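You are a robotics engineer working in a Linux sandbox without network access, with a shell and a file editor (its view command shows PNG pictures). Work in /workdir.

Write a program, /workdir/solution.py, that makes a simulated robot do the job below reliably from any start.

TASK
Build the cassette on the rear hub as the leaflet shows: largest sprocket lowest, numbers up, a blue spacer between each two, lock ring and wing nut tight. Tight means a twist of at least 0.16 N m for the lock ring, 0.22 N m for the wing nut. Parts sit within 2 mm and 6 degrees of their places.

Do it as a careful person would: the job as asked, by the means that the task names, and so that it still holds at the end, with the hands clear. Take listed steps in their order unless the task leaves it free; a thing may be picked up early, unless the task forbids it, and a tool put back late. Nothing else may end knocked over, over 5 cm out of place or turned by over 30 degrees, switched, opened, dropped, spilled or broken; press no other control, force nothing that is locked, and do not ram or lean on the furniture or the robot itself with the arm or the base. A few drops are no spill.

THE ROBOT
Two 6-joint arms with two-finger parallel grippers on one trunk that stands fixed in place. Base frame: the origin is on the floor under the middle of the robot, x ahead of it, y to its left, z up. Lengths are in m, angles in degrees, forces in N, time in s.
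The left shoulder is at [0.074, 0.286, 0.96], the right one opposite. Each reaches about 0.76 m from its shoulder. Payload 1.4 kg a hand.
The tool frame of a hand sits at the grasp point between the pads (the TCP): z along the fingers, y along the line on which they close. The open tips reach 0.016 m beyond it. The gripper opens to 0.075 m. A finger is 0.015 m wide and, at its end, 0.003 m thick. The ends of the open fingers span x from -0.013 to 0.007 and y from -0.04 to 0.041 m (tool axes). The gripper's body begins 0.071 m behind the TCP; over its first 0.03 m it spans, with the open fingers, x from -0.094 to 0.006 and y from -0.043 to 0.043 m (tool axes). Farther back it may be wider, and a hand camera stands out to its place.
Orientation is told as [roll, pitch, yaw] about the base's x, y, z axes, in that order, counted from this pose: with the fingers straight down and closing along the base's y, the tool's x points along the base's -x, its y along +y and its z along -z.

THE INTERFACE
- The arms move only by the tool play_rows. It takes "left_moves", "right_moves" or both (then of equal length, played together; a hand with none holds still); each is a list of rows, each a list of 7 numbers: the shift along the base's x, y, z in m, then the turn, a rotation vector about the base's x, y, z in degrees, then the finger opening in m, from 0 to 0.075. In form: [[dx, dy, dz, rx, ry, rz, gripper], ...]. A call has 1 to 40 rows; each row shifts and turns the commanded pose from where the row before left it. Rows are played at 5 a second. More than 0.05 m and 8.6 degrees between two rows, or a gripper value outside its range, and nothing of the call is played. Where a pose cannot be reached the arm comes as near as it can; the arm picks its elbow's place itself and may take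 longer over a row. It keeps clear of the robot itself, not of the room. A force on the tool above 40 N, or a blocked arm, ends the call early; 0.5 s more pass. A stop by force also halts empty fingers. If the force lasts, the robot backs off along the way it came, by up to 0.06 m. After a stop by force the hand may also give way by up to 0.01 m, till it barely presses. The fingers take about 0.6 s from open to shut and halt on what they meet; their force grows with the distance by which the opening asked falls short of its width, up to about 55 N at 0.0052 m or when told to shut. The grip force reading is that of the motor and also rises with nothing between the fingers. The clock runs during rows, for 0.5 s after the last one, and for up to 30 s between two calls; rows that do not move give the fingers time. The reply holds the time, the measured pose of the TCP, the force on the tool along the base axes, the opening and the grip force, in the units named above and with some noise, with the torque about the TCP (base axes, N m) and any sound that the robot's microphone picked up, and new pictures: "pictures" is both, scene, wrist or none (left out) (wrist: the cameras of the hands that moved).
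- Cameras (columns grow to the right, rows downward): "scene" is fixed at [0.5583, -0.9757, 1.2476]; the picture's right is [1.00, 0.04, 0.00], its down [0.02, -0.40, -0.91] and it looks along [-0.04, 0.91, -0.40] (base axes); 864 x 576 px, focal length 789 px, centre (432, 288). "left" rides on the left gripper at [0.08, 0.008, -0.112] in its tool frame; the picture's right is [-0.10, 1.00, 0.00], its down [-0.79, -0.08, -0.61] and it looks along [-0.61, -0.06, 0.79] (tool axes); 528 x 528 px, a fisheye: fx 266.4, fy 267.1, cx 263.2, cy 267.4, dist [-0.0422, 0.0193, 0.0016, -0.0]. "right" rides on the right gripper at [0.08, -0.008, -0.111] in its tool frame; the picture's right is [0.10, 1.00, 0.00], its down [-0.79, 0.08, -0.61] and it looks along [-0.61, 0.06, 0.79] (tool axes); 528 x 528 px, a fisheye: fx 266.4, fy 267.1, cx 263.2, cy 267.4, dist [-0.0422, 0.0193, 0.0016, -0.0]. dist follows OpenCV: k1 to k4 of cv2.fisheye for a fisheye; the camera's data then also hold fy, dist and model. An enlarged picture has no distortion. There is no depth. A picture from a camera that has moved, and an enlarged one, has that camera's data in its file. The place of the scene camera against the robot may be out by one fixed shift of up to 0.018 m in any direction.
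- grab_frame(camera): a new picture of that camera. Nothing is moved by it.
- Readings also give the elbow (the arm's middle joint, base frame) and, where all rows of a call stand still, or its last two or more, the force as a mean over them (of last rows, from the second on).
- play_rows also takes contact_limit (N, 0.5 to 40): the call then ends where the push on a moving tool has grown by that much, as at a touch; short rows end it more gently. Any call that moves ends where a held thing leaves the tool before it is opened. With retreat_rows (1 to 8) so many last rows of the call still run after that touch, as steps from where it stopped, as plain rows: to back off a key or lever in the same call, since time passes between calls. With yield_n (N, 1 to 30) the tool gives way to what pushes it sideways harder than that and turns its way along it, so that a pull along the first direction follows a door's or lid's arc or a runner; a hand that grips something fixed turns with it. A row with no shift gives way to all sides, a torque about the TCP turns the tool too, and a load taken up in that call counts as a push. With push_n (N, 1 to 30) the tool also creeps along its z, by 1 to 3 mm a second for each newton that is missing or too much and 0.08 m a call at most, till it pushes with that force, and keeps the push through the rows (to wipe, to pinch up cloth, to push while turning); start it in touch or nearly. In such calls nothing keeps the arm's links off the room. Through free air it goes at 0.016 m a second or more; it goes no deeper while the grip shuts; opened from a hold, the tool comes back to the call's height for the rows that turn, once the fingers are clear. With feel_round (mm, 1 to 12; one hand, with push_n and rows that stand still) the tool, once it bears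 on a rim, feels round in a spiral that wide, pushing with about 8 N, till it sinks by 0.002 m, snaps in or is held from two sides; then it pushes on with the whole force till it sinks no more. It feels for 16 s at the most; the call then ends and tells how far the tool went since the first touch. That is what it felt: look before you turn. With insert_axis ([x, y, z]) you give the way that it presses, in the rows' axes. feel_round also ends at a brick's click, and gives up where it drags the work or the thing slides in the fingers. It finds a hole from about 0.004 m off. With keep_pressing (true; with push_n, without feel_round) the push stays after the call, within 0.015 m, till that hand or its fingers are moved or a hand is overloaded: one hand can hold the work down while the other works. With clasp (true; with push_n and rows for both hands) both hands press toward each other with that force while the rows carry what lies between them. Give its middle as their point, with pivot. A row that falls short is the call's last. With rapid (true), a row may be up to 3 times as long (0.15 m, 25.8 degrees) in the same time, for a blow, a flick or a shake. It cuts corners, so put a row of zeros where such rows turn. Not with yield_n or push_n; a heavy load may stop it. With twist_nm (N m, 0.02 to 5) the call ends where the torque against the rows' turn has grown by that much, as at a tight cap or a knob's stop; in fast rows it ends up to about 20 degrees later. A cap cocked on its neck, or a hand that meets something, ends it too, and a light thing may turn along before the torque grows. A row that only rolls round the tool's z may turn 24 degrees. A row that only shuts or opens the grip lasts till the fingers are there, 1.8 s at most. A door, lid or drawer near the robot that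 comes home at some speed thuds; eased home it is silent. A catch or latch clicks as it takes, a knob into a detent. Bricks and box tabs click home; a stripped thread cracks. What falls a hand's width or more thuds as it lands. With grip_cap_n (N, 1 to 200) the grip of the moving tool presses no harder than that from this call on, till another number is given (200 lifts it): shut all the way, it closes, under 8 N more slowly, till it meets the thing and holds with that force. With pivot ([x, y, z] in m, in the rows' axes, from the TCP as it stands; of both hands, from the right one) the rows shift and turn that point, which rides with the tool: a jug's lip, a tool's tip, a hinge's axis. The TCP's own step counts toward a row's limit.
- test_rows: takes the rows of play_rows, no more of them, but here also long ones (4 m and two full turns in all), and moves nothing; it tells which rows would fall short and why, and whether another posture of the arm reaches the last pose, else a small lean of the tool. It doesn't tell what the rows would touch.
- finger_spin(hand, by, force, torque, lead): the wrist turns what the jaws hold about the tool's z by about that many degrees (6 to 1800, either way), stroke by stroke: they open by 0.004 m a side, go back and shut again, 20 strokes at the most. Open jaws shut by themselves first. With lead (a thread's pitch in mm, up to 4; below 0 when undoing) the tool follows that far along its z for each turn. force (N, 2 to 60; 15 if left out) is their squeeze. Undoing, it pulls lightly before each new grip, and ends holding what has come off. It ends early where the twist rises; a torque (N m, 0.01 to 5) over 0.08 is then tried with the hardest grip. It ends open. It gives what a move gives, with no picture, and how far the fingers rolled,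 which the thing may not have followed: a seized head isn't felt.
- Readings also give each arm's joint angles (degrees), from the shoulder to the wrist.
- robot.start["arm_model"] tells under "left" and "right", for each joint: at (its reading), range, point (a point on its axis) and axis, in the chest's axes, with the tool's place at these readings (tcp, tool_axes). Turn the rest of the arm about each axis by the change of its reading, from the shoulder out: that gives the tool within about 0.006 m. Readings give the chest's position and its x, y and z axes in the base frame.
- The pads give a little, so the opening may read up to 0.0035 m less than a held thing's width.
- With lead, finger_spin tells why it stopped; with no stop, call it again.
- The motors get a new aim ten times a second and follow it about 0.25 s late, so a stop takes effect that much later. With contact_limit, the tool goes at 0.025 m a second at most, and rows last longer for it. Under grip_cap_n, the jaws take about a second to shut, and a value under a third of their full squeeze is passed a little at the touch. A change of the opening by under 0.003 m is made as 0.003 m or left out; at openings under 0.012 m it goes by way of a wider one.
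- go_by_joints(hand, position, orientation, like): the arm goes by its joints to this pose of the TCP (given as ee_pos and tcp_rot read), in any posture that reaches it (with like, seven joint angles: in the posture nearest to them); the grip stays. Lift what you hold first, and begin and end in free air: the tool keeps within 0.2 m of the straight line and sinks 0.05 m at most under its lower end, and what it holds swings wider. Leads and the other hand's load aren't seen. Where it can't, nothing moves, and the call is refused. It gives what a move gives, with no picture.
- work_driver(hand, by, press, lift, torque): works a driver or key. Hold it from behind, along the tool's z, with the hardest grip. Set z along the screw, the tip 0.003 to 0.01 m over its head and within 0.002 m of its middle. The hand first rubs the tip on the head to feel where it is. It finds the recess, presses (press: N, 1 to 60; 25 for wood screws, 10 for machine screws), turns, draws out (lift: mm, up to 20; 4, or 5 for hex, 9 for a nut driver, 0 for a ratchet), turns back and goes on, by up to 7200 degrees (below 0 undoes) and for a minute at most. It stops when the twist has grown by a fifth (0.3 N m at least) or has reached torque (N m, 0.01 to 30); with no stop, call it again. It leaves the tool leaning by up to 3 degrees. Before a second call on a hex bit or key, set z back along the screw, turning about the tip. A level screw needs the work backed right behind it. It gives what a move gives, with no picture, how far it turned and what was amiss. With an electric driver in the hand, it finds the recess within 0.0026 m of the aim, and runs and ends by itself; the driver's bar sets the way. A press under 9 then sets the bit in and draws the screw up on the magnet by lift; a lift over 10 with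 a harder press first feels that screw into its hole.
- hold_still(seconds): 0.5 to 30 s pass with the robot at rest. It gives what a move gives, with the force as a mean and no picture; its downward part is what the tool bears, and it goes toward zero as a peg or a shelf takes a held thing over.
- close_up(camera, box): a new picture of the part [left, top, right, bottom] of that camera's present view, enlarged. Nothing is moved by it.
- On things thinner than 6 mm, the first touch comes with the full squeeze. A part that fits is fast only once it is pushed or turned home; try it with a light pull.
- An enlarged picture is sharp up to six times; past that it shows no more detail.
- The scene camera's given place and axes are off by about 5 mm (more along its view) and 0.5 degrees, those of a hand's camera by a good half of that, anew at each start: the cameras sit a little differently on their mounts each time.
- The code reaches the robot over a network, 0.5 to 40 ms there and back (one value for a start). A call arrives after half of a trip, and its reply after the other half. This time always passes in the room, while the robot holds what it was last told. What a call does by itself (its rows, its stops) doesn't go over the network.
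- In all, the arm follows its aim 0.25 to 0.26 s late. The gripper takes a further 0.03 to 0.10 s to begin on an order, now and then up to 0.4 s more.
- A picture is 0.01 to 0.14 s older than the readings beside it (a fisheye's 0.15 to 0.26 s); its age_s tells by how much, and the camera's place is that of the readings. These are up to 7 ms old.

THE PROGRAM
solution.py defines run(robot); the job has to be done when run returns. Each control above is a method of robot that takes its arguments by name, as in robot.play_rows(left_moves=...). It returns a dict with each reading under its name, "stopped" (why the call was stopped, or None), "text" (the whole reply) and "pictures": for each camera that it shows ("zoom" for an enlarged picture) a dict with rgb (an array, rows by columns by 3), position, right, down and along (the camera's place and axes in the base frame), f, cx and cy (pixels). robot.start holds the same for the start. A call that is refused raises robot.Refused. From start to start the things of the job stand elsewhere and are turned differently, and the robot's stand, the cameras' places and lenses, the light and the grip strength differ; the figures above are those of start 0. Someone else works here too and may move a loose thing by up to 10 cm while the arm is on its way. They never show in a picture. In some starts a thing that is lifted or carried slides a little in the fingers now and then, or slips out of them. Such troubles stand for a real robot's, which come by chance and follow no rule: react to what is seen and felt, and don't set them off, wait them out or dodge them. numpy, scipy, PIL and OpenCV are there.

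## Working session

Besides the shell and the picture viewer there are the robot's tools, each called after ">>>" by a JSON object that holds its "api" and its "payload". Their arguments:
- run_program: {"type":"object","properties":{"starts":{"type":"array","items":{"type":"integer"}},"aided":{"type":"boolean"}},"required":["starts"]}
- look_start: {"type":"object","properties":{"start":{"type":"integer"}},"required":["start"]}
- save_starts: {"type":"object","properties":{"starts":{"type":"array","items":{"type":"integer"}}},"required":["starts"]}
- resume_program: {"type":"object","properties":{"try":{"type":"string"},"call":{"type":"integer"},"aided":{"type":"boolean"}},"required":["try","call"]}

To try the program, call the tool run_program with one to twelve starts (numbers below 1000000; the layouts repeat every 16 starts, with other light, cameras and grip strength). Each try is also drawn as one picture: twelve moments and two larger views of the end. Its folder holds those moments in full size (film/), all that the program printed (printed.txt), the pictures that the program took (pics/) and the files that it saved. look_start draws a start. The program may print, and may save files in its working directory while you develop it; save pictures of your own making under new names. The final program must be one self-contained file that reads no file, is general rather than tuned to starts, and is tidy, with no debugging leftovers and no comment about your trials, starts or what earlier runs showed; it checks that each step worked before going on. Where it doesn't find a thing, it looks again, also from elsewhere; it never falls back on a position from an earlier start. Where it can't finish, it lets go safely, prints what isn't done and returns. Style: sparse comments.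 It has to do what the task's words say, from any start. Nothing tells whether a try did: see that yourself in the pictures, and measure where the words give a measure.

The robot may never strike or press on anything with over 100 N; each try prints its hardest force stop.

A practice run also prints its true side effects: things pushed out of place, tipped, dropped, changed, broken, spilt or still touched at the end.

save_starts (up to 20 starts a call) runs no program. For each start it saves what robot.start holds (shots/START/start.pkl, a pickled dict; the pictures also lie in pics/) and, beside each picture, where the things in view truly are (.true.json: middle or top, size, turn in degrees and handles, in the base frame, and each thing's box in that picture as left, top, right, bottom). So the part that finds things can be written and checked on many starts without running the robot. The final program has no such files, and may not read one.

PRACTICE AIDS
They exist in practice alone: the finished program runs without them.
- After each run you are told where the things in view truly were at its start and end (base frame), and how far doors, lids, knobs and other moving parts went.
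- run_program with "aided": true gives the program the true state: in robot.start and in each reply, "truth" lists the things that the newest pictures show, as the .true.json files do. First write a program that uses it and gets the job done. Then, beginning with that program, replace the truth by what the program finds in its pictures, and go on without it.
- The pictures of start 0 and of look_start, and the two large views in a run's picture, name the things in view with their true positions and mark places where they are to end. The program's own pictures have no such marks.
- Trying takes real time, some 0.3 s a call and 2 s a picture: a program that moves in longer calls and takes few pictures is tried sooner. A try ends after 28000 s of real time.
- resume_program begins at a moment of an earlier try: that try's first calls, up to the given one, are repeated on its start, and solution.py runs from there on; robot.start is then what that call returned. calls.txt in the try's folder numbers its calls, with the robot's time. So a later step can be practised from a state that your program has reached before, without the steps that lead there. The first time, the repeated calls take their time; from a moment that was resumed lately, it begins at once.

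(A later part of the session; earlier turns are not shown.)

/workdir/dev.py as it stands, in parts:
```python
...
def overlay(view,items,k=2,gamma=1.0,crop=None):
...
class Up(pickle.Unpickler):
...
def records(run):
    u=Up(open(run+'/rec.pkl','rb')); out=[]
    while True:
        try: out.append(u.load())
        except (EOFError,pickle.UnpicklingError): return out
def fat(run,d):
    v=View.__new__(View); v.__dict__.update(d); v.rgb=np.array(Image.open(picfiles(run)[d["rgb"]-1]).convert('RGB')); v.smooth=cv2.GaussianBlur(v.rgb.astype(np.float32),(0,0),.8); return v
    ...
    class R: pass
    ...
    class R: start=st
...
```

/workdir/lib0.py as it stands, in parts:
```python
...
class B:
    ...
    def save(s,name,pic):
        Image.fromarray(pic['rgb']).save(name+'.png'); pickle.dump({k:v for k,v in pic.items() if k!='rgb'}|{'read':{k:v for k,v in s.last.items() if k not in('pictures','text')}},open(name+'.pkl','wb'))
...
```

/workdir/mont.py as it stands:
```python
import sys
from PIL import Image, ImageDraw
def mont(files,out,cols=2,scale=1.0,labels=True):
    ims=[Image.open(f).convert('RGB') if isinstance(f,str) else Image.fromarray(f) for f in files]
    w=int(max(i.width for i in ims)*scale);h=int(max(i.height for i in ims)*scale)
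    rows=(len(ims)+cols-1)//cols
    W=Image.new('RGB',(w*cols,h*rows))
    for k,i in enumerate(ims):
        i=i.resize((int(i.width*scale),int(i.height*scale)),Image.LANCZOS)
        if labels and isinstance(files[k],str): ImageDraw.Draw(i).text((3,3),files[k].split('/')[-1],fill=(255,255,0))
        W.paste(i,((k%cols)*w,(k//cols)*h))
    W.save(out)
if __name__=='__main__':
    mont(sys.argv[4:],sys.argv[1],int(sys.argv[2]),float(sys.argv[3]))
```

>>> {"api": "run_program", "payload": {"starts": [432,437,439,440,448,453,455,438,445,434], "aided": true}}

```text
start 432: the program ran to its end; ended at 292 s after 274 calls; force stops 0; side effects: cs nut is still touched; picture: runs/048_start432/film.png
truly, at the start (base frame, m): rear hub middle [0.544, 0.0, 0.829], turned -90.0 degrees; spoke guard middle [0.65, 0.346, 0.762], turned -88.0 degrees; thirty-two tooth sprocket middle [0.655, 0.186, 0.762], turned -88.0 degrees; spacer middle [0.535, -0.211, 0.764], turned -90.0 degrees; twenty-eight tooth sprocket middle [0.49, 0.346, 0.762], turned -88.0 degrees; spacer middle [0.535, -0.291, 0.764], turned -90.0 degrees; twenty-four tooth sprocket middle [0.489, 0.181, 0.762], turned -88.0 degrees; spacer middle [0.435, -0.126, 0.764], turned -90.0 degrees; twenty-one tooth sprocket middle [0.618, -0.137, 0.762], turned -90.0 degrees; spacer middle [0.46, -0.196, 0.764], turned -90.0 degrees; eighteen tooth sprocket middle [0.622, -0.367, 0.762], turned -90.0 degrees; spacer middle [0.468, -0.266, 0.764], turned -90.0 degrees; sixteen tooth sprocket middle [0.625, -0.255, 0.762], turned -90.0 degrees; spacer middle [0.455, -0.336, 0.764], turned -90.0 degrees; fourteen tooth sprocket middle [0.512, -0.127, 0.762], turned -90.0 degrees; spacer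 middle [0.388, -0.181, 0.764], turned -90.0 degrees
truly, at the end (base frame, m): rear hub middle [0.544, 0.0, 0.829], turned -90.0 degrees; spoke guard middle [0.65, 0.346, 0.762], turned -88.0 degrees; thirty-two tooth sprocket middle [0.655, 0.186, 0.762], turned -88.0 degrees; spacer middle [0.535, -0.211, 0.764], turned -90.0 degrees; twenty-eight tooth sprocket middle [0.49, 0.346, 0.762], turned -88.0 degrees; spacer middle [0.535, -0.291, 0.764], turned -90.0 degrees; twenty-four tooth sprocket middle [0.489, 0.181, 0.762], turned -88.0 degrees; spacer middle [0.435, -0.126, 0.764], turned -90.0 degrees; twenty-one tooth sprocket middle [0.618, -0.137, 0.762], turned -90.0 degrees; spacer middle [0.46, -0.196, 0.764], turned -90.0 degrees; eighteen tooth sprocket middle [0.622, -0.367, 0.762], turned -90.0 degrees; spacer middle [0.468, -0.266, 0.764], turned -90.0 degrees; sixteen tooth sprocket middle [0.625, -0.255, 0.762], turned -90.0 degrees; spacer middle [0.455, -0.336, 0.764], turned -90.0 degrees; fourteen tooth sprocket middle [0.512, -0.127, 0.762], turned -90.0 degrees; spacer middle [0.388, -0.181, 0.764], turned -90.0 degrees

start 437: the program ran to its end; ended at 293 s after 265 calls; force stops 0; side effects: cs nut is still touched; picture: runs/048_start437/film.png
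truly, at the start (base frame, m): rear hub middle [0.438, 0.152, 0.829], turned -88.0 degrees; spoke guard middle [0.568, 0.498, 0.762], turned -90.0 degrees; thirty-two tooth sprocket middle [0.569, 0.338, 0.762], turned -90.0 degrees; spacer middle [0.435, -0.061, 0.764], turned -90.0 degrees; twenty-eight tooth sprocket middle [0.41, 0.503, 0.762], turned -90.0 degrees; spacer middle [0.435, -0.141, 0.764], turned -90.0 degrees; twenty-four tooth sprocket middle [0.403, 0.338, 0.762], turned -90.0 degrees; spacer middle [0.335, 0.024, 0.764], turned -90.0 degrees; twenty-one tooth sprocket middle [0.518, 0.013, 0.762], turned -90.0 degrees; spacer middle [0.36, -0.046, 0.764], turned -90.0 degrees; eighteen tooth sprocket middle [0.522, -0.217, 0.762], turned -90.0 degrees; spacer middle [0.368, -0.116, 0.764], turned -90.0 degrees; sixteen tooth sprocket middle [0.525, -0.105, 0.762], turned -90.0 degrees; spacer middle [0.355, -0.186, 0.764], turned -90.0 degrees; fourteen tooth sprocket middle [0.412, 0.023, 0.762], turned -90.0 degrees; spacer middle [0.288, -0.031, 0.764], turned -90.0 degrees
truly, at the end (base frame, m): rear hub middle [0.438, 0.152, 0.829], turned -88.0 degrees; spoke guard middle [0.568, 0.498, 0.762], turned -90.0 degrees; thirty-two tooth sprocket middle [0.569, 0.338, 0.762], turned -90.0 degrees; spacer middle [0.435, -0.061, 0.764], turned -90.0 degrees; twenty-eight tooth sprocket middle [0.41, 0.503, 0.762], turned -90.0 degrees; spacer middle [0.435, -0.141, 0.764], turned -90.0 degrees; twenty-four tooth sprocket middle [0.403, 0.338, 0.762], turned -90.0 degrees; spacer middle [0.335, 0.024, 0.764], turned -90.0 degrees; twenty-one tooth sprocket middle [0.518, 0.013, 0.762], turned -90.0 degrees; spacer middle [0.36, -0.046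, 0.764], turned -90.0 degrees; eighteen tooth sprocket middle [0.522, -0.217, 0.762], turned -90.0 degrees; spacer middle [0.368, -0.116, 0.764], turned -90.0 degrees; sixteen tooth sprocket middle [0.525, -0.105, 0.762], turned -90.0 degrees; spacer middle [0.355, -0.186, 0.764], turned -90.0 degrees; fourteen tooth sprocket middle [0.412, 0.023, 0.762], turned -90.0 degrees; spacer middle [0.288, -0.031, 0.764], turned -90.0 degrees

start 439: the program ran to its end; ended at 421 s after 457 calls; force stops 0; side effects: cs nut is still touched; picture: runs/048_start439/film.png
truly, at the start (base frame, m): rear hub middle [0.39, 0.15, 0.829], turned -90.0 degrees; spoke guard middle [0.429, 0.489, 0.762], turned -99.0 degrees; thirty-two tooth sprocket middle [0.406, 0.331, 0.762], turned -99.0 degrees; spacer middle [0.424, -0.062, 0.764], turned -92.0 degrees; twenty-eight tooth sprocket middle [0.272, 0.517, 0.762], turned -99.0 degrees; spacer middle [0.421, -0.142, 0.764], turned -92.0 degrees; twenty-four tooth sprocket middle [0.241, 0.355, 0.762], turned -99.0 degrees; spacer middle [0.327, 0.026, 0.764], turned -92.0 degrees; twenty-one tooth sprocket middle [0.509, 0.009, 0.762], turned -92.0 degrees; spacer middle [0.349, -0.045, 0.764], turned -92.0 degrees; eighteen tooth sprocket middle [0.506, -0.221, 0.762], turned -92.0 degrees; spacer middle [0.355, -0.115, 0.764], turned -92.0 degrees; sixteen tooth sprocket middle [0.512, -0.109, 0.762], turned -92.0 degrees; spacer middle [0.34, -0.184, 0.764], turned -92.0 degrees; fourteen tooth sprocket middle [0.403, 0.022, 0.762], turned -92.0 degrees; spacer middle [0.278, -0.027, 0.764], turned -92.0 degrees
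truly, at the end (base frame, m): rear hub middle [0.39, 0.15, 0.829], turned -90.0 degrees; spoke guard middle [0.429, 0.489, 0.762], turned -99.0 degrees; thirty-two tooth sprocket middle [0.406, 0.331, 0.762], turned -99.0 degrees; spacer middle [0.424, -0.062, 0.764], turned -92.0 degrees; twenty-eight tooth sprocket middle [0.272, 0.517, 0.762], turned -99.0 degrees; spacer middle [0.421, -0.142, 0.764], turned -92.0 degrees; twenty-four tooth sprocket middle [0.241, 0.355, 0.762], turned -99.0 degrees; spacer middle [0.327, 0.026, 0.764], turned -92.0 degrees; twenty-one tooth sprocket middle [0.509, 0.009, 0.762], turned -92.0 degrees; spacer middle [0.349, -0.045, 0.764], turned -92.0 degrees; eighteen tooth sprocket middle [0.506, -0.221, 0.762], turned -92.0 degrees; spacer middle [0.355, -0.115, 0.764], turned -92.0 degrees; sixteen tooth sprocket middle [0.512, -0.109, 0.762], turned -92.0 degrees; spacer middle [0.34, -0.184, 0.764], turned -92.0 degrees; fourteen tooth sprocket middle [0.403, 0.022, 0.762], turned -92.0 degrees; spacer middle [0.278, -0.027, 0.764], turned -92.0 degrees

start 440: the program ran to its end; ended at 317 s after 274 calls; force stops 0; side effects: cs nut is still touched; picture: runs/048_start440/film.png
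truly, at the start (base frame, m): rear hub middle [0.44, 0.15, 0.829], turned -90.0 degrees; spoke guard middle [0.501, 0.504, 0.762], turned -86.0 degrees; thirty-two tooth sprocket middle [0.514, 0.345, 0.762], turned -86.0 degrees; spacer middle [0.428, -0.067, 0.764], turned -89.0 degrees; twenty-eight tooth sprocket middle [0.342, 0.497, 0.762], turned -86.0 degrees; spacer middle [0.429, -0.147, 0.764], turned -89.0 degrees; twenty-four tooth sprocket middle [0.348, 0.332, 0.762], turned -86.0 degrees; spacer middle [0.327, 0.017, 0.764], turned -89.0 degrees; twenty-one tooth sprocket middle [0.51, 0.008, 0.762], turned -89.0 degrees; spacer middle [0.353, -0.052, 0.764], turned -89.0 degrees; eighteen tooth sprocket middle [0.516, -0.222, 0.762], turned -89.0 degrees; spacer middle [0.361, -0.122, 0.764], turned -89.0 degrees; sixteen tooth sprocket middle [0.518, -0.11, 0.762], turned -89.0 degrees; spacer middle [0.349, -0.192, 0.764], turned -89.0 degrees; fourteen tooth sprocket middle [0.404, 0.017, 0.762], turned -89.0 degrees; spacer middle [0.28, -0.038, 0.764], turned -89.0 degrees
truly, at the end (base frame, m): rear hub middle [0.44, 0.15, 0.829], turned -90.0 degrees; spoke guard middle [0.501, 0.504, 0.762], turned -86.0 degrees; thirty-two tooth sprocket middle [0.514, 0.345, 0.762], turned -86.0 degrees; spacer middle [0.428, -0.067, 0.764], turned -89.0 degrees; twenty-eight tooth sprocket middle [0.342, 0.497, 0.762], turned -86.0 degrees; spacer middle [0.429, -0.147, 0.764], turned -89.0 degrees; twenty-four tooth sprocket middle [0.348, 0.332, 0.762], turned -86.0 degrees; spacer middle [0.327, 0.017, 0.764], turned -89.0 degrees; twenty-one tooth sprocket middle [0.51, 0.008, 0.762], turned -89.0 degrees; spacer middle [0.353, -0.052, 0.764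], turned -89.0 degrees; eighteen tooth sprocket middle [0.516, -0.222, 0.762], turned -89.0 degrees; spacer middle [0.361, -0.122, 0.764], turned -89.0 degrees; sixteen tooth sprocket middle [0.518, -0.11, 0.762], turned -89.0 degrees; spacer middle [0.349, -0.192, 0.764], turned -89.0 degrees; fourteen tooth sprocket middle [0.404, 0.017, 0.762], turned -89.0 degrees; spacer middle [0.28, -0.038, 0.764], turned -89.0 degrees

start 448: the program ran to its end; ended at 301 s after 281 calls; force stops 0; side effects: cs nut is still touched; picture: runs/048_start448/film.png
truly, at the start (base frame, m): rear hub middle [0.544, 0.0, 0.829], turned -90.0 degrees; spoke guard middle [0.65, 0.346, 0.762], turned -88.0 degrees; thirty-two tooth sprocket middle [0.655, 0.186, 0.762], turned -88.0 degrees; spacer middle [0.535, -0.211, 0.764], turned -90.0 degrees; twenty-eight tooth sprocket middle [0.49, 0.346, 0.762], turned -88.0 degrees; spacer middle [0.535, -0.291, 0.764], turned -90.0 degrees; twenty-four tooth sprocket middle [0.489, 0.181, 0.762], turned -88.0 degrees; spacer middle [0.435, -0.126, 0.764], turned -90.0 degrees; twenty-one tooth sprocket middle [0.618, -0.137, 0.762], turned -90.0 degrees; spacer middle [0.46, -0.196, 0.764], turned -90.0 degrees; eighteen tooth sprocket middle [0.622, -0.367, 0.762], turned -90.0 degrees; spacer middle [0.468, -0.266, 0.764], turned -90.0 degrees; sixteen tooth sprocket middle [0.625, -0.255, 0.762], turned -90.0 degrees; spacer middle [0.455, -0.336, 0.764], turned -90.0 degrees; fourteen tooth sprocket middle [0.512, -0.127, 0.762], turned -90.0 degrees; spacer middle [0.388, -0.181, 0.764], turned -90.0 degrees
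truly, at the end (base frame, m): rear hub middle [0.544, 0.0, 0.829], turned -90.0 degrees; spoke guard middle [0.65, 0.346, 0.762], turned -88.0 degrees; thirty-two tooth sprocket middle [0.655, 0.186, 0.762], turned -88.0 degrees; spacer middle [0.535, -0.211, 0.764], turned -90.0 degrees; twenty-eight tooth sprocket middle [0.49, 0.346, 0.762], turned -88.0 degrees; spacer middle [0.535, -0.291, 0.764], turned -90.0 degrees; twenty-four tooth sprocket middle [0.489, 0.181, 0.762], turned -88.0 degrees; spacer middle [0.435, -0.126, 0.764], turned -90.0 degrees; twenty-one tooth sprocket middle [0.618, -0.137, 0.762], turned -90.0 degrees; spacer middle [0.46, -0.196, 0.764], turned -90.0 degrees; eighteen tooth sprocket middle [0.622, -0.367, 0.762], turned -90.0 degrees; spacer middle [0.468, -0.266, 0.764], turned -90.0 degrees; sixteen tooth sprocket middle [0.625, -0.255, 0.762], turned -90.0 degrees; spacer middle [0.455, -0.336, 0.764], turned -90.0 degrees; fourteen tooth sprocket middle [0.512, -0.127, 0.762], turned -90.0 degrees; spacer middle [0.388, -0.181, 0.764], turned -90.0 degrees

start 453: the program ran to its end; ended at 299 s after 258 calls; force stops 0; side effects: cs nut is still touched; picture: runs/048_start453/film.png
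truly, at the start (base frame, m): rear hub middle [0.438, 0.152, 0.829], turned -88.0 degrees; spoke guard middle [0.568, 0.498, 0.762], turned -90.0 degrees; thirty-two tooth sprocket middle [0.569, 0.338, 0.762], turned -90.0 degrees; spacer middle [0.435, -0.061, 0.764], turned -90.0 degrees; twenty-eight tooth sprocket middle [0.41, 0.503, 0.762], turned -90.0 degrees; spacer middle [0.435, -0.141, 0.764], turned -90.0 degrees; twenty-four tooth sprocket middle [0.403, 0.338, 0.762], turned -90.0 degrees; spacer middle [0.335, 0.024, 0.764], turned -90.0 degrees; twenty-one tooth sprocket middle [0.518, 0.013, 0.762], turned -90.0 degrees; spacer middle [0.36, -0.046, 0.764], turned -90.0 degrees; eighteen tooth sprocket middle [0.522, -0.217, 0.762], turned -90.0 degrees; spacer middle [0.368, -0.116, 0.764], turned -90.0 degrees; sixteen tooth sprocket middle [0.525, -0.105, 0.762], turned -90.0 degrees; spacer middle [0.355, -0.186, 0.764], turned -90.0 degrees; fourteen tooth sprocket middle [0.412, 0.023, 0.762], turned -90.0 degrees; spacer middle [0.288, -0.031, 0.764], turned -90.0 degrees
truly, at the end (base frame, m): rear hub middle [0.438, 0.152, 0.829], turned -88.0 degrees; spoke guard middle [0.568, 0.498, 0.762], turned -90.0 degrees; thirty-two tooth sprocket middle [0.569, 0.338, 0.762], turned -90.0 degrees; spacer middle [0.435, -0.061, 0.764], turned -90.0 degrees; twenty-eight tooth sprocket middle [0.41, 0.503, 0.762], turned -90.0 degrees; spacer middle [0.435, -0.141, 0.764], turned -90.0 degrees; twenty-four tooth sprocket middle [0.403, 0.338, 0.762], turned -90.0 degrees; spacer middle [0.335, 0.024, 0.764], turned -90.0 degrees; twenty-one tooth sprocket middle [0.518, 0.013, 0.762], turned -90.0 degrees; spacer middle [0.36, -0.046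, 0.764], turned -90.0 degrees; eighteen tooth sprocket middle [0.522, -0.217, 0.762], turned -90.0 degrees; spacer middle [0.368, -0.116, 0.764], turned -90.0 degrees; sixteen tooth sprocket middle [0.525, -0.105, 0.762], turned -90.0 degrees; spacer middle [0.355, -0.186, 0.764], turned -90.0 degrees; fourteen tooth sprocket middle [0.412, 0.023, 0.762], turned -90.0 degrees; spacer middle [0.288, -0.031, 0.764], turned -90.0 degrees

start 455: the program ran to its end; ended at 131 s after 161 calls; force stops 0; side effects: none; picture: runs/048_start455/film.png
truly, at the start (base frame, m): rear hub middle [0.39, 0.15, 0.829], turned -90.0 degrees; spoke guard middle [0.429, 0.489, 0.762], turned -99.0 degrees; thirty-two tooth sprocket middle [0.406, 0.331, 0.762], turned -99.0 degrees; spacer middle [0.424, -0.062, 0.764], turned -92.0 degrees; twenty-eight tooth sprocket middle [0.272, 0.517, 0.762], turned -99.0 degrees; spacer middle [0.421, -0.142, 0.764], turned -92.0 degrees; twenty-four tooth sprocket middle [0.241, 0.355, 0.762], turned -99.0 degrees; spacer middle [0.327, 0.026, 0.764], turned -92.0 degrees; twenty-one tooth sprocket middle [0.509, 0.009, 0.762], turned -92.0 degrees; spacer middle [0.349, -0.045, 0.764], turned -92.0 degrees; eighteen tooth sprocket middle [0.506, -0.221, 0.762], turned -92.0 degrees; spacer middle [0.355, -0.115, 0.764], turned -92.0 degrees; sixteen tooth sprocket middle [0.512, -0.109, 0.762], turned -92.0 degrees; spacer middle [0.34, -0.184, 0.764], turned -92.0 degrees; fourteen tooth sprocket middle [0.403, 0.022, 0.762], turned -92.0 degrees; spacer middle [0.278, -0.027, 0.764], turned -92.0 degrees
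truly, at the end (base frame, m): rear hub middle [0.39, 0.15, 0.829], turned -90.0 degrees; spoke guard middle [0.429, 0.489, 0.762], turned -99.0 degrees; thirty-two tooth sprocket middle [0.406, 0.331, 0.762], turned -99.0 degrees; spacer middle [0.424, -0.062, 0.764], turned -92.0 degrees; twenty-eight tooth sprocket middle [0.272, 0.517, 0.762], turned -99.0 degrees; spacer middle [0.421, -0.142, 0.764], turned -92.0 degrees; twenty-four tooth sprocket middle [0.241, 0.355, 0.762], turned -99.0 degrees; spacer middle [0.326, 0.026, 0.764], turned -92.0 degrees; twenty-one tooth sprocket middle [0.509, 0.009, 0.762], turned -92.0 degrees; spacer middle [0.349, -0.045, 0.764], turned -92.0 degrees; eighteen tooth sprocket middle [0.506, -0.221, 0.762], turned -92.0 degrees; spacer middle [0.355, -0.115, 0.764], turned -92.0 degrees; sixteen tooth sprocket middle [0.512, -0.109, 0.762], turned -92.0 degrees; spacer middle [0.344, -0.182, 0.765], turned -92.0 degrees; fourteen tooth sprocket middle [0.403, 0.022, 0.762], turned -92.0 degrees; spacer middle [0.278, -0.027, 0.764], turned -92.0 degrees

start 438: the program ran to its end; ended at 699 s after 897 calls; force stops 0; side effects: none; picture: runs/048_start438/film.png
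truly, at the start (base frame, m): rear hub middle [0.575, 0.15, 0.829], turned 164.0 degrees; spoke guard middle [0.583, 0.476, 0.762], turned -95.0 degrees; thirty-two tooth sprocket middle [0.57, 0.316, 0.762], turned -95.0 degrees; spacer middle [0.557, -0.064, 0.764], turned -90.0 degrees; twenty-eight tooth sprocket middle [0.425, 0.494, 0.762], turned -95.0 degrees; spacer middle [0.558, -0.144, 0.764], turned -90.0 degrees; twenty-four tooth sprocket middle [0.404, 0.33, 0.762], turned -95.0 degrees; spacer middle [0.457, 0.02, 0.764], turned -90.0 degrees; twenty-one tooth sprocket middle [0.64, 0.01, 0.762], turned -90.0 degrees; spacer middle [0.482, -0.05, 0.764], turned -90.0 degrees; eighteen tooth sprocket middle [0.645, -0.22, 0.762], turned -90.0 degrees; spacer middle [0.49, -0.12, 0.764], turned -90.0 degrees; sixteen tooth sprocket middle [0.647, -0.108, 0.762], turned -90.0 degrees; spacer middle [0.478, -0.19, 0.764], turned -90.0 degrees; fourteen tooth sprocket middle [0.534, 0.019, 0.762], turned -90.0 degrees; spacer middle [0.41, -0.035, 0.764], turned -90.0 degrees
truly, at the end (base frame, m): rear hub middle [0.575, 0.15, 0.829], turned 164.0 degrees; spoke guard middle [0.583, 0.476, 0.762], turned -95.0 degrees; thirty-two tooth sprocket middle [0.57, 0.316, 0.762], turned -95.0 degrees; spacer middle [0.557, -0.064, 0.764], turned -90.0 degrees; twenty-eight tooth sprocket middle [0.425, 0.494, 0.762], turned -95.0 degrees; spacer middle [0.558, -0.144, 0.764], turned -90.0 degrees; twenty-four tooth sprocket middle [0.404, 0.33, 0.762], turned -95.0 degrees; spacer middle [0.457, 0.02, 0.764], turned -90.0 degrees; twenty-one tooth sprocket middle [0.643, 0.009, 0.762], turned -90.0 degrees; spacer middle [0.482, -0.05, 0.764], turned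 -90.0 degrees; eighteen tooth sprocket middle [0.645, -0.22, 0.762], turned -90.0 degrees; spacer middle [0.49, -0.12, 0.764], turned -90.0 degrees; sixteen tooth sprocket middle [0.666, -0.1, 0.762], turned -89.0 degrees; spacer middle [0.478, -0.19, 0.764], turned -90.0 degrees; fourteen tooth sprocket middle [0.534, 0.019, 0.762], turned -90.0 degrees; spacer middle [0.41, -0.035, 0.764], turned -90.0 degrees

start 445: the program ran to its end; ended at 416 s after 405 calls; force stops 0; side effects: cs nut is still touched; picture: runs/048_start445/film.png
truly, at the start (base frame, m): rear hub middle [0.49, 0.05, 0.829], turned -90.0 degrees; spoke guard middle [0.599, 0.39, 0.762], turned -84.0 degrees; thirty-two tooth sprocket middle [0.615, 0.231, 0.762], turned -84.0 degrees; spacer middle [0.496, -0.159, 0.764], turned -90.0 degrees; twenty-eight tooth sprocket middle [0.44, 0.379, 0.762], turned -84.0 degrees; spacer middle [0.496, -0.239, 0.764], turned -90.0 degrees; twenty-four tooth sprocket middle [0.45, 0.214, 0.762], turned -84.0 degrees; spacer middle [0.395, -0.074, 0.764], turned -90.0 degrees; twenty-one tooth sprocket middle [0.578, -0.085, 0.762], turned -90.0 degrees; spacer middle [0.42, -0.144, 0.764], turned -90.0 degrees; eighteen tooth sprocket middle [0.583, -0.315, 0.762], turned -90.0 degrees; spacer middle [0.429, -0.214, 0.764], turned -90.0 degrees; sixteen tooth sprocket middle [0.586, -0.203, 0.762], turned -90.0 degrees; spacer middle [0.416, -0.284, 0.764], turned -90.0 degrees; fourteen tooth sprocket middle [0.472, -0.076, 0.762], turned -90.0 degrees; spacer middle [0.348, -0.13, 0.764], turned -90.0 degrees
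truly, at the end (base frame, m): rear hub middle [0.49, 0.05, 0.829], turned -90.0 degrees; spoke guard middle [0.599, 0.39, 0.762], turned -84.0 degrees; thirty-two tooth sprocket middle [0.615, 0.231, 0.762], turned -84.0 degrees; spacer middle [0.496, -0.159, 0.764], turned -90.0 degrees; twenty-eight tooth sprocket middle [0.44, 0.379, 0.762], turned -84.0 degrees; spacer middle [0.496, -0.239, 0.764], turned -90.0 degrees; twenty-four tooth sprocket middle [0.45, 0.214, 0.762], turned -84.0 degrees; spacer middle [0.395, -0.074, 0.764], turned -90.0 degrees; twenty-one tooth sprocket middle [0.584, -0.083, 0.762], turned -91.0 degrees; spacer middle [0.421, -0.144, 0.764], turned -90.0 degrees; eighteen tooth sprocket middle [0.583, -0.315, 0.762], turned -90.0 degrees; spacer middle [0.429, -0.214, 0.764], turned -90.0 degrees; sixteen tooth sprocket middle [0.603, -0.2, 0.762], turned -90.0 degrees; spacer middle [0.416, -0.284, 0.764], turned -90.0 degrees; fourteen tooth sprocket middle [0.472, -0.076, 0.762], turned -90.0 degrees; spacer middle [0.349, -0.13, 0.764], turned -90.0 degrees

start 434: the program ran to its end; ended at 348 s after 342 calls; force stops 0; side effects: cs lock is still touched; picture: runs/048_start434/film.png
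truly, at the start (base frame, m): rear hub middle [0.49, 0.2, 0.829], turned -90.0 degrees; spoke guard middle [0.584, 0.533, 0.762], turned -89.0 degrees; thirty-two tooth sprocket middle [0.587, 0.373, 0.762], turned -89.0 degrees; spacer middle [0.485, -0.011, 0.764], turned -90.0 degrees; twenty-eight tooth sprocket middle [0.425, 0.536, 0.762], turned -89.0 degrees; spacer middle [0.485, -0.091, 0.764], turned -90.0 degrees; twenty-four tooth sprocket middle [0.421, 0.37, 0.762], turned -89.0 degrees; spacer middle [0.385, 0.074, 0.764], turned -90.0 degrees; twenty-one tooth sprocket middle [0.568, 0.063, 0.762], turned -90.0 degrees; spacer middle [0.41, 0.004, 0.764], turned -90.0 degrees; eighteen tooth sprocket middle [0.572, -0.167, 0.762], turned -90.0 degrees; spacer middle [0.418, -0.066, 0.764], turned -90.0 degrees; sixteen tooth sprocket middle [0.575, -0.055, 0.762], turned -90.0 degrees; spacer middle [0.405, -0.136, 0.764], turned -90.0 degrees; fourteen tooth sprocket middle [0.462, 0.073, 0.762], turned -90.0 degrees; spacer middle [0.338, 0.019, 0.764], turned -90.0 degrees
truly, at the end (base frame, m): rear hub middle [0.49, 0.2, 0.829], turned -90.0 degrees; spoke guard middle [0.584, 0.533, 0.762], turned -89.0 degrees; thirty-two tooth sprocket middle [0.587, 0.373, 0.762], turned -89.0 degrees; spacer middle [0.485, -0.011, 0.764], turned -90.0 degrees; twenty-eight tooth sprocket middle [0.425, 0.536, 0.762], turned -89.0 degrees; spacer middle [0.485, -0.091, 0.764], turned -90.0 degrees; twenty-four tooth sprocket middle [0.421, 0.37, 0.762], turned -89.0 degrees; spacer middle [0.385, 0.074, 0.764], turned -90.0 degrees; twenty-one tooth sprocket middle [0.573, 0.061, 0.762], turned -90.0 degrees; spacer middle [0.41, 0.004, 0.764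], turned -90.0 degrees; eighteen tooth sprocket middle [0.572, -0.167, 0.762], turned -90.0 degrees; spacer middle [0.418, -0.066, 0.764], turned -90.0 degrees; sixteen tooth sprocket middle [0.589, -0.048, 0.762], turned -90.0 degrees; spacer middle [0.405, -0.136, 0.764], turned -90.0 degrees; fourteen tooth sprocket middle [0.462, 0.073, 0.762], turned -90.0 degrees; spacer middle [0.338, 0.019, 0.764], turned -90.0 degrees
```

```bash
cd /workdir; python3 s2.py 048 | cut -c1-200; sq() { sed 's/yaw//;s/tilt//;s/  */ /g;s/ [0-9.]*s\]/]/' | cut -c1-125; }; for s in 432 439 455; do echo "## $s"; grep '=====\|sank\|down\|  w \|TROUBLE\|MISS\|CAUGHT\|Error\|SOUND\|NO GR' runs/048_start$s/log.txt | sq | head -36; done
```

```text
432 ===== wing nut right shuffle 130 -50 ===== wing nut right shuffle 126 -30 r75 S 
  RESULT caught
434 ===== 16-tooth sprocket right shuffle 685 0 ===== 16-tooth sprocket right shuffle 685 0 ===== 16-tooth sprocket right shuffle 685 0 ===== 21-tooth sprocket left shuffle 280 0 l16 S 
  RESULT caught
437 ===== wing nut right shuffle 130 -50 ===== wing nut right shuffle 126 -30 <that side of the wing nut rest> ===== wing nut right shuffle 126 -30 r75 S 
  RESULT caught
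438 ===== 16-tooth sprocket right shuffle 685 0 ===== 16-tooth sprocket right shuffle 685 0 ===== 16-tooth sprocket right shuffle 685 0 ===== 21-tooth sprocket left shuffle 280 0 l52 m m <NOFIND> <NOF
439 ===== wing nut right shuffle 130 -50 ===== wing nut right shuffle 126 30 <that side of the wing nut rest> r75 <missed> r82 <missed> r75 <missed> r78 <missed> r92 <missed> r78 <missed> r75 <missed>
440 ===== wing nut right shuffle 130 -50 ===== wing nut right shuffle 126 -30 <that side of the wing nut rest> ===== wing nut right shuffle 126 -30 r75 m S <the wing nut is not on its thr> S 
  RESULT caught
445 ===== 16-tooth sprocket right shuffle 685 0 ===== 16-tooth sprocket right shuffle 685 0 ===== 16-tooth sprocket right shuffle 685 0 ===== 21-tooth sprocket right shuffle 280 0 r36 m S 
  RESULT caught
448 ===== wing nut right shuffle 130 -50 ===== wing nut right shuffle 126 -30 <that side of the wing nut rest> ===== wing nut right shuffle 126 -30 r75 S 
  RESULT caught
453 ===== wing nut right shuffle 130 -50 ===== wing nut right shuffle 126 -30 r75 S 
  RESULT caught
455 ===== wing nut right shuffle 130 -50 <keep> ===== wing nut right shuffle 130 -50 !!AttributeError: 'NoneType' object has no attribute 'p'
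## 432
[p62] ===== wing nut right shuffle 130 -50
[p65] sank True [ 0.34 -0.27 -0.78 0.56 -0.58 -0.13]
[p66] down 0.65 [ 1.28 -0.79 -1.13] tipped 1.2
[p66] w 11.8 of 13.0
[p67] ===== wing nut right shuffle 126 -30
[p70] sank True [ 0.05 0.84 0.9 -0.1 1.29 -0.32]
[p71] down 0.62 [ 0.02 0.64 -0.72] tipped 0.0
[p71] w 12.0 of 12.6
[p72] ===== wing nut right lean 75 200 slant 0
[p75] sank True [-0.92 -1.04 0.51 0.63 1.15 0.72]
[p76] down 0.73 [ 0.55 -1.09 0.81] tipped 0.1
[p76] w 12.0 of 12.6
[p84] CAUGHT True [-0. 0.01 24.86] -171.8 [-0.16 0.13]
[p86] CAUGHT True [-0. 0.04 24.72] 97.1 [-0.13 0.1 ]
[p88] CAUGHT True [ 0.07 -0.74 24.25] 8.4 [-1.52 1.27]
[p90] CAUGHT True [ 0.03 -0.25 23.87] -81.4 [-1.26 2.87]
## 439
[p61] ===== wing nut right shuffle 130 -50
[p64] sank True [-0.3 1.22 -0.35 0.51 -0.04 0.4 ]
[p65] down 0.70 [0.54 0.33 0.55] tipped 1.9
[p65] w 11.2 of 13.0
[p66] ===== wing nut right shuffle 126 30
[p67] TROUBLE that side of the wing nut rests on the bench
[p67] NO GRASP
[p70] sank True [-0.31 2.34 0.31 0.58 -0.29 0.44]
[p71] down 0.69 [ 1.24 0.95 -0.11] tipped 0.1
[p71] w 11.2 of 13.0
[p72] ===== wing nut right lean 75 220 slant 0
[p75] sank True [-0.76 -1.37 -0.91 0.57 1.47 0.06]
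[p76] down 0.52 [-0.8 -1.44 -1.4 ] tipped 0.6
[p76] w 0.0 of 12.6
[p76] TROUBLE the fingers missed the wing nut
[p76] ===== wing nut right lean 82 220 slant 0
[p79] sank True [-1.46 0.88 0.62 -0.11 0.39 -0.02]
[p80] down 0.63 [ 0.93 -1.28 -0.28] tipped 0.1
[p80] w 0.0 of 12.6
[p80] TROUBLE the fingers missed the wing nut
[p80] ===== wing nut right lean 75 220 slant 0
[p83] sank True [-0.32 -1.33 0.09 2.05 -1.15 -0.31]
[p84] down 0.53 [-0.85 -0.42 0.03] tipped 0.2
[p84] w 0.0 of 12.6
[p84] TROUBLE the fingers missed the wing nut
[p84] ===== wing nut right lean 78 220 slant 0
[p88] sank True [-0.06 0.69 0. 0.68 -0.39 0.16]
[p89] down 0.60 [ 0.4 -0.08 3.28] tipped 1.5
[p89] w 0.0 of 12.6
[p89] TROUBLE the fingers missed the wing nut
[p89] ===== wing nut right lean 92 240 slant 0
[p92] sank True [-0.82 -1.14 -0.23 0.23 0.18 -0.5 ]
[p93] down 0.69 [-0.83 -0.77 0.83] tipped 0.3
[p93] w 0.0 of 12.6
[p93] TROUBLE the fingers missed the wing nut
[p93] ===== wing nut right lean 78 220 slant 0
## 455
[p58] ===== wing nut right shuffle 130 -50
[p63] sank False [ 4.27 0.95 11.14 3.12 -0.92 -0.2 ]
[p63] TROUBLE something keeps the fingers from the wing nut
[p63] ===== wing nut right shuffle 130 -50
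[p66] sank True [-0.4 -1.39 0.7 1.35 1.12 -0.18]
[p67] down 0.60 [ 1.66 -0.87 -1.3 ] tipped 1.2
[p67] w 13.7 of 13.0
[p68] NO GRASP
AttributeError: 'NoneType' object has no attribute 'p'
```

```bash
cd /workdir && sq() { sed 's/yaw//;s/tilt//;s/  */ /g;s/ [0-9.]*s\]/]/' | cut -c1-125; }; echo '## 455'; tail -22 runs/048_start455/log.txt | grep -v settle | sq; echo '## 438'; awk '/===== wing nut/{f=1} f' runs/048_start438/log.txt | grep -v 'settle\|site' | head -24 | sq; echo '## 440'; grep -B7 -A1 'not on its thread' runs/048_start440/log.txt | sq
cat > /tmp/f.py <<'E'
from dev import *
ims=[]
for s,ks in (('439',(71,76,80,93)),('455',(59,63,67,68)),('432',(66,76,77,80))):
    run='runs/048_start'+s; R={}
    for r in records(run):
        if r['tag']=='locate' and r['views'][0]['rgb'] in ks and len(r['shape'].bodies)==3:
            k=r['views'][0]['rgb']
            if k not in R or r['score']>R[k]['score']: R[k]=r
    for k in ks:
        r=R[k]; p=r['pose']; print(s,k,'%.2f'%r['score'],p.p*1e3,'tilt %.0f roll %.0f'%(p.tilt,np.degrees(np.arcsin(p.R[2,0]))))
        ims.append(cv2.resize(overlay(fat(run,r['views'][0]),[(r['shape'],p),r['a'][2][0]],k=1,gamma=.7),(380,380),interpolation=cv2.INTER_AREA))
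Image.fromarray(np.vstack([np.hstack(ims[i:i+4]) for i in (0,4,8)])).save('/tmp/m.png')
E
timeout 250 python3 - < /tmp/f.py
```

```text
## 455
 if self.advance():
 ~~~~~~~~~~~~^^
 File "solution.py", line 2021, in advance
 self.expected = self.fetch()
 ~~~~~~~~~~^^
 File "solution.py", line 1978, in fetch
 if self.move_within_reach():
 ~~~~~~~~~~~~~~~~~~~~~~^^
 File "solution.py", line 1475, in move_within_reach
 self.pick()
 ~~~~~~~~~^^
 File "solution.py", line 1560, in pick
 self.find_again()
 ~~~~~~~~~~~~~~~^^
 File "solution.py", line 1497, in find_again
 self.lose_sight()
 ~~~~~~~~~~~~~~~^^
 File "solution.py", line 1502, in lose_sight
 self.last_seen, part.pose, part.disturbed = part.pose.p, None, True
 ^^^^^^^^^^^
AttributeError: 'NoneType' object has no attribute 'p'

## 438
[p77] ===== wing nut left lean 52 270 slant 0
[p79] close 0.77 [ 0.95 0.64 -0.17] -2.1 [-0.17 0.19]
[p80] close 0.75 [-1.27 -0.1 0.36] 1.6 [ 0.17 -0.11]
[p81] close 0.73 [ 0.22 -0.66 0.06] -3.1 [-0.23 -0.01]
[p81] sank True [ 0.16 -1.27 1.12 -0.32 -0.17 3.29]
[p82] down 0.73 [-1.01 1.03 0.53] tipped 0.1
[p82] w 48.0 of 49.3
[p83] held 0.69 [-0.41 -0.62 0.8 ] -0.4 [-0.28 0.38] w 48.0 corner [ 0.35 0.26 10.18]
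[p84] held 0.83 [0.1 1.16 0.16] 0.5 [1.63 0.29] w 48.0 corner [ 0.19 -0.61 10.04]
[p84] at [ 0.21 5.39 50.8 ] -90.5 [-0.05 -1.41] [ 2.8 -1.4 -0.5]
[p85] held 0.71 [-0.08 -0.65 -0.04] 0.6 [0.05 0.38] w 48.0 corner [ 0.21 0.04 10.09]
[p85] at [-2.5 1.38 45.14] -89.6 [-0.31 -0.19] [ 2. -0.7 0.7]
[p86] held 0.74 [-0.03 -0.21 -0.02] 0.7 [ 0.22 -0.02] w 48.0 corner [ 0.25 0.29 10.11]
[p86] at [ 0.14 -0.49 28.06] -89.6 [-0.67 -0.16] [-1.1 -0.4 -0.1]
[p87] held 0.75 [-0.02 0.1 0.03] 0.1 [-0.05 0.05] w 48.0 corner [ 0.26 0.17 10.08]
[p87] at [-0.1 -0.18 28.03] -89.8 [-0.78 -0.38] [ 2.4 -1.5 1. ]
[p87] MISS 0
[p88] held 0.72 [-0.01 0.2 0.02] 0.6 [ 0.34 -0. ] w 48.0 corner [ 0.28 0.03 10.06]
[p88] at [ 1.08 1.34 27.97] -89.6 [-0.66 -0.59] [-2.6 1.4 -0.2]
[p88] MISS 1
[p89] held 0.73 [ 0.02 -1.07 -0.08] 0.0 [-1.28 -0.03] w 48.0 corner [ 0.26 0.88 10.16]
[p89] at [-2.86 0.22 25.81] -90.0 [-0.13 2.06] [ 0.4 -0.7 1.7]
[p90] eye 0.24 0.75 [-1.48 -0.54 23.05] -91.5 [-1.68 -2.62] hub [ 0.2 0.04 -0. ] [ 1.2 -0.2 1.8]
[p91] eye 0.29 0.72 [-4.18 0.57 21.2 ] -7.2 [ 0.63 -1.19] hub [ 0.22 0.07 -0. ] [ 1.2 -0.2 1.8]
## 440
[p77] at [ 0.32 -0.07 25.05] -118.4 [-0.15 -0.43] [-0.3 0.5 2.2]
[p77] settle 0 [-0.08 0.78 0.34 0.22 -0.07 0.17]
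[p78] eye 0.81 0.82 [-0.29 -0.26 25.18] -120.0 [-0.49 0.15] hub [ 1.7 -0.11 -0. ] [ 4.5 -3.6 4. ]
[p78] SEAT wing nut [-0.03 0.03 5.92] -120.0 [-0.49 0.15]
[p78] STROKES left 10 190.0
[p79] site 0.81 [-0.5 -0.35 0.69] -0.4 [0.49 1.34]
[p79] thread 0.82 [ 0.36 0.94 26.7 ] -119.6 [ 0.21 -0.28]
[p79] TROUBLE the wing nut is not on its thread
[p80] FOOT 0.83 [ 0.24 1.03 -0. ] 0.0 [-0.04 0.01]
439 71 0.69 [ 258.25 -215.5   767.6 ] tilt 91 roll -16
439 76 0.52 [ 239.73 -217.88  767.95] tilt 87 roll -9
439 80 0.63 [ 240.48 -215.75  768.14] tilt 91 roll -18
439 93 0.69 [ 242.02 -208.54  769.49] tilt 91 roll -17
455 59 0.86 [ 250.49 -208.93  748.04] tilt 89 roll 8
455 63 0.72 [ 250.93 -209.43  755.75] tilt 88 roll -21
455 67 0.61 [ 251.88 -208.92  754.85] tilt 90 roll -24
455 68 0.60 [ 252.24 -211.32  790.51] tilt 89 roll -2
432 66 0.65 [ 389.01 -411.65  755.5 ] tilt 92 roll -1
432 76 0.73 [ 382.45 -403.11  755.33] tilt 91 roll -17
432 77 0.70 [ 382.59 -400.95  795.41] tilt 90 roll -19
432 80 0.68 [545.87   4.75 915.36] tilt 0 roll 0
```

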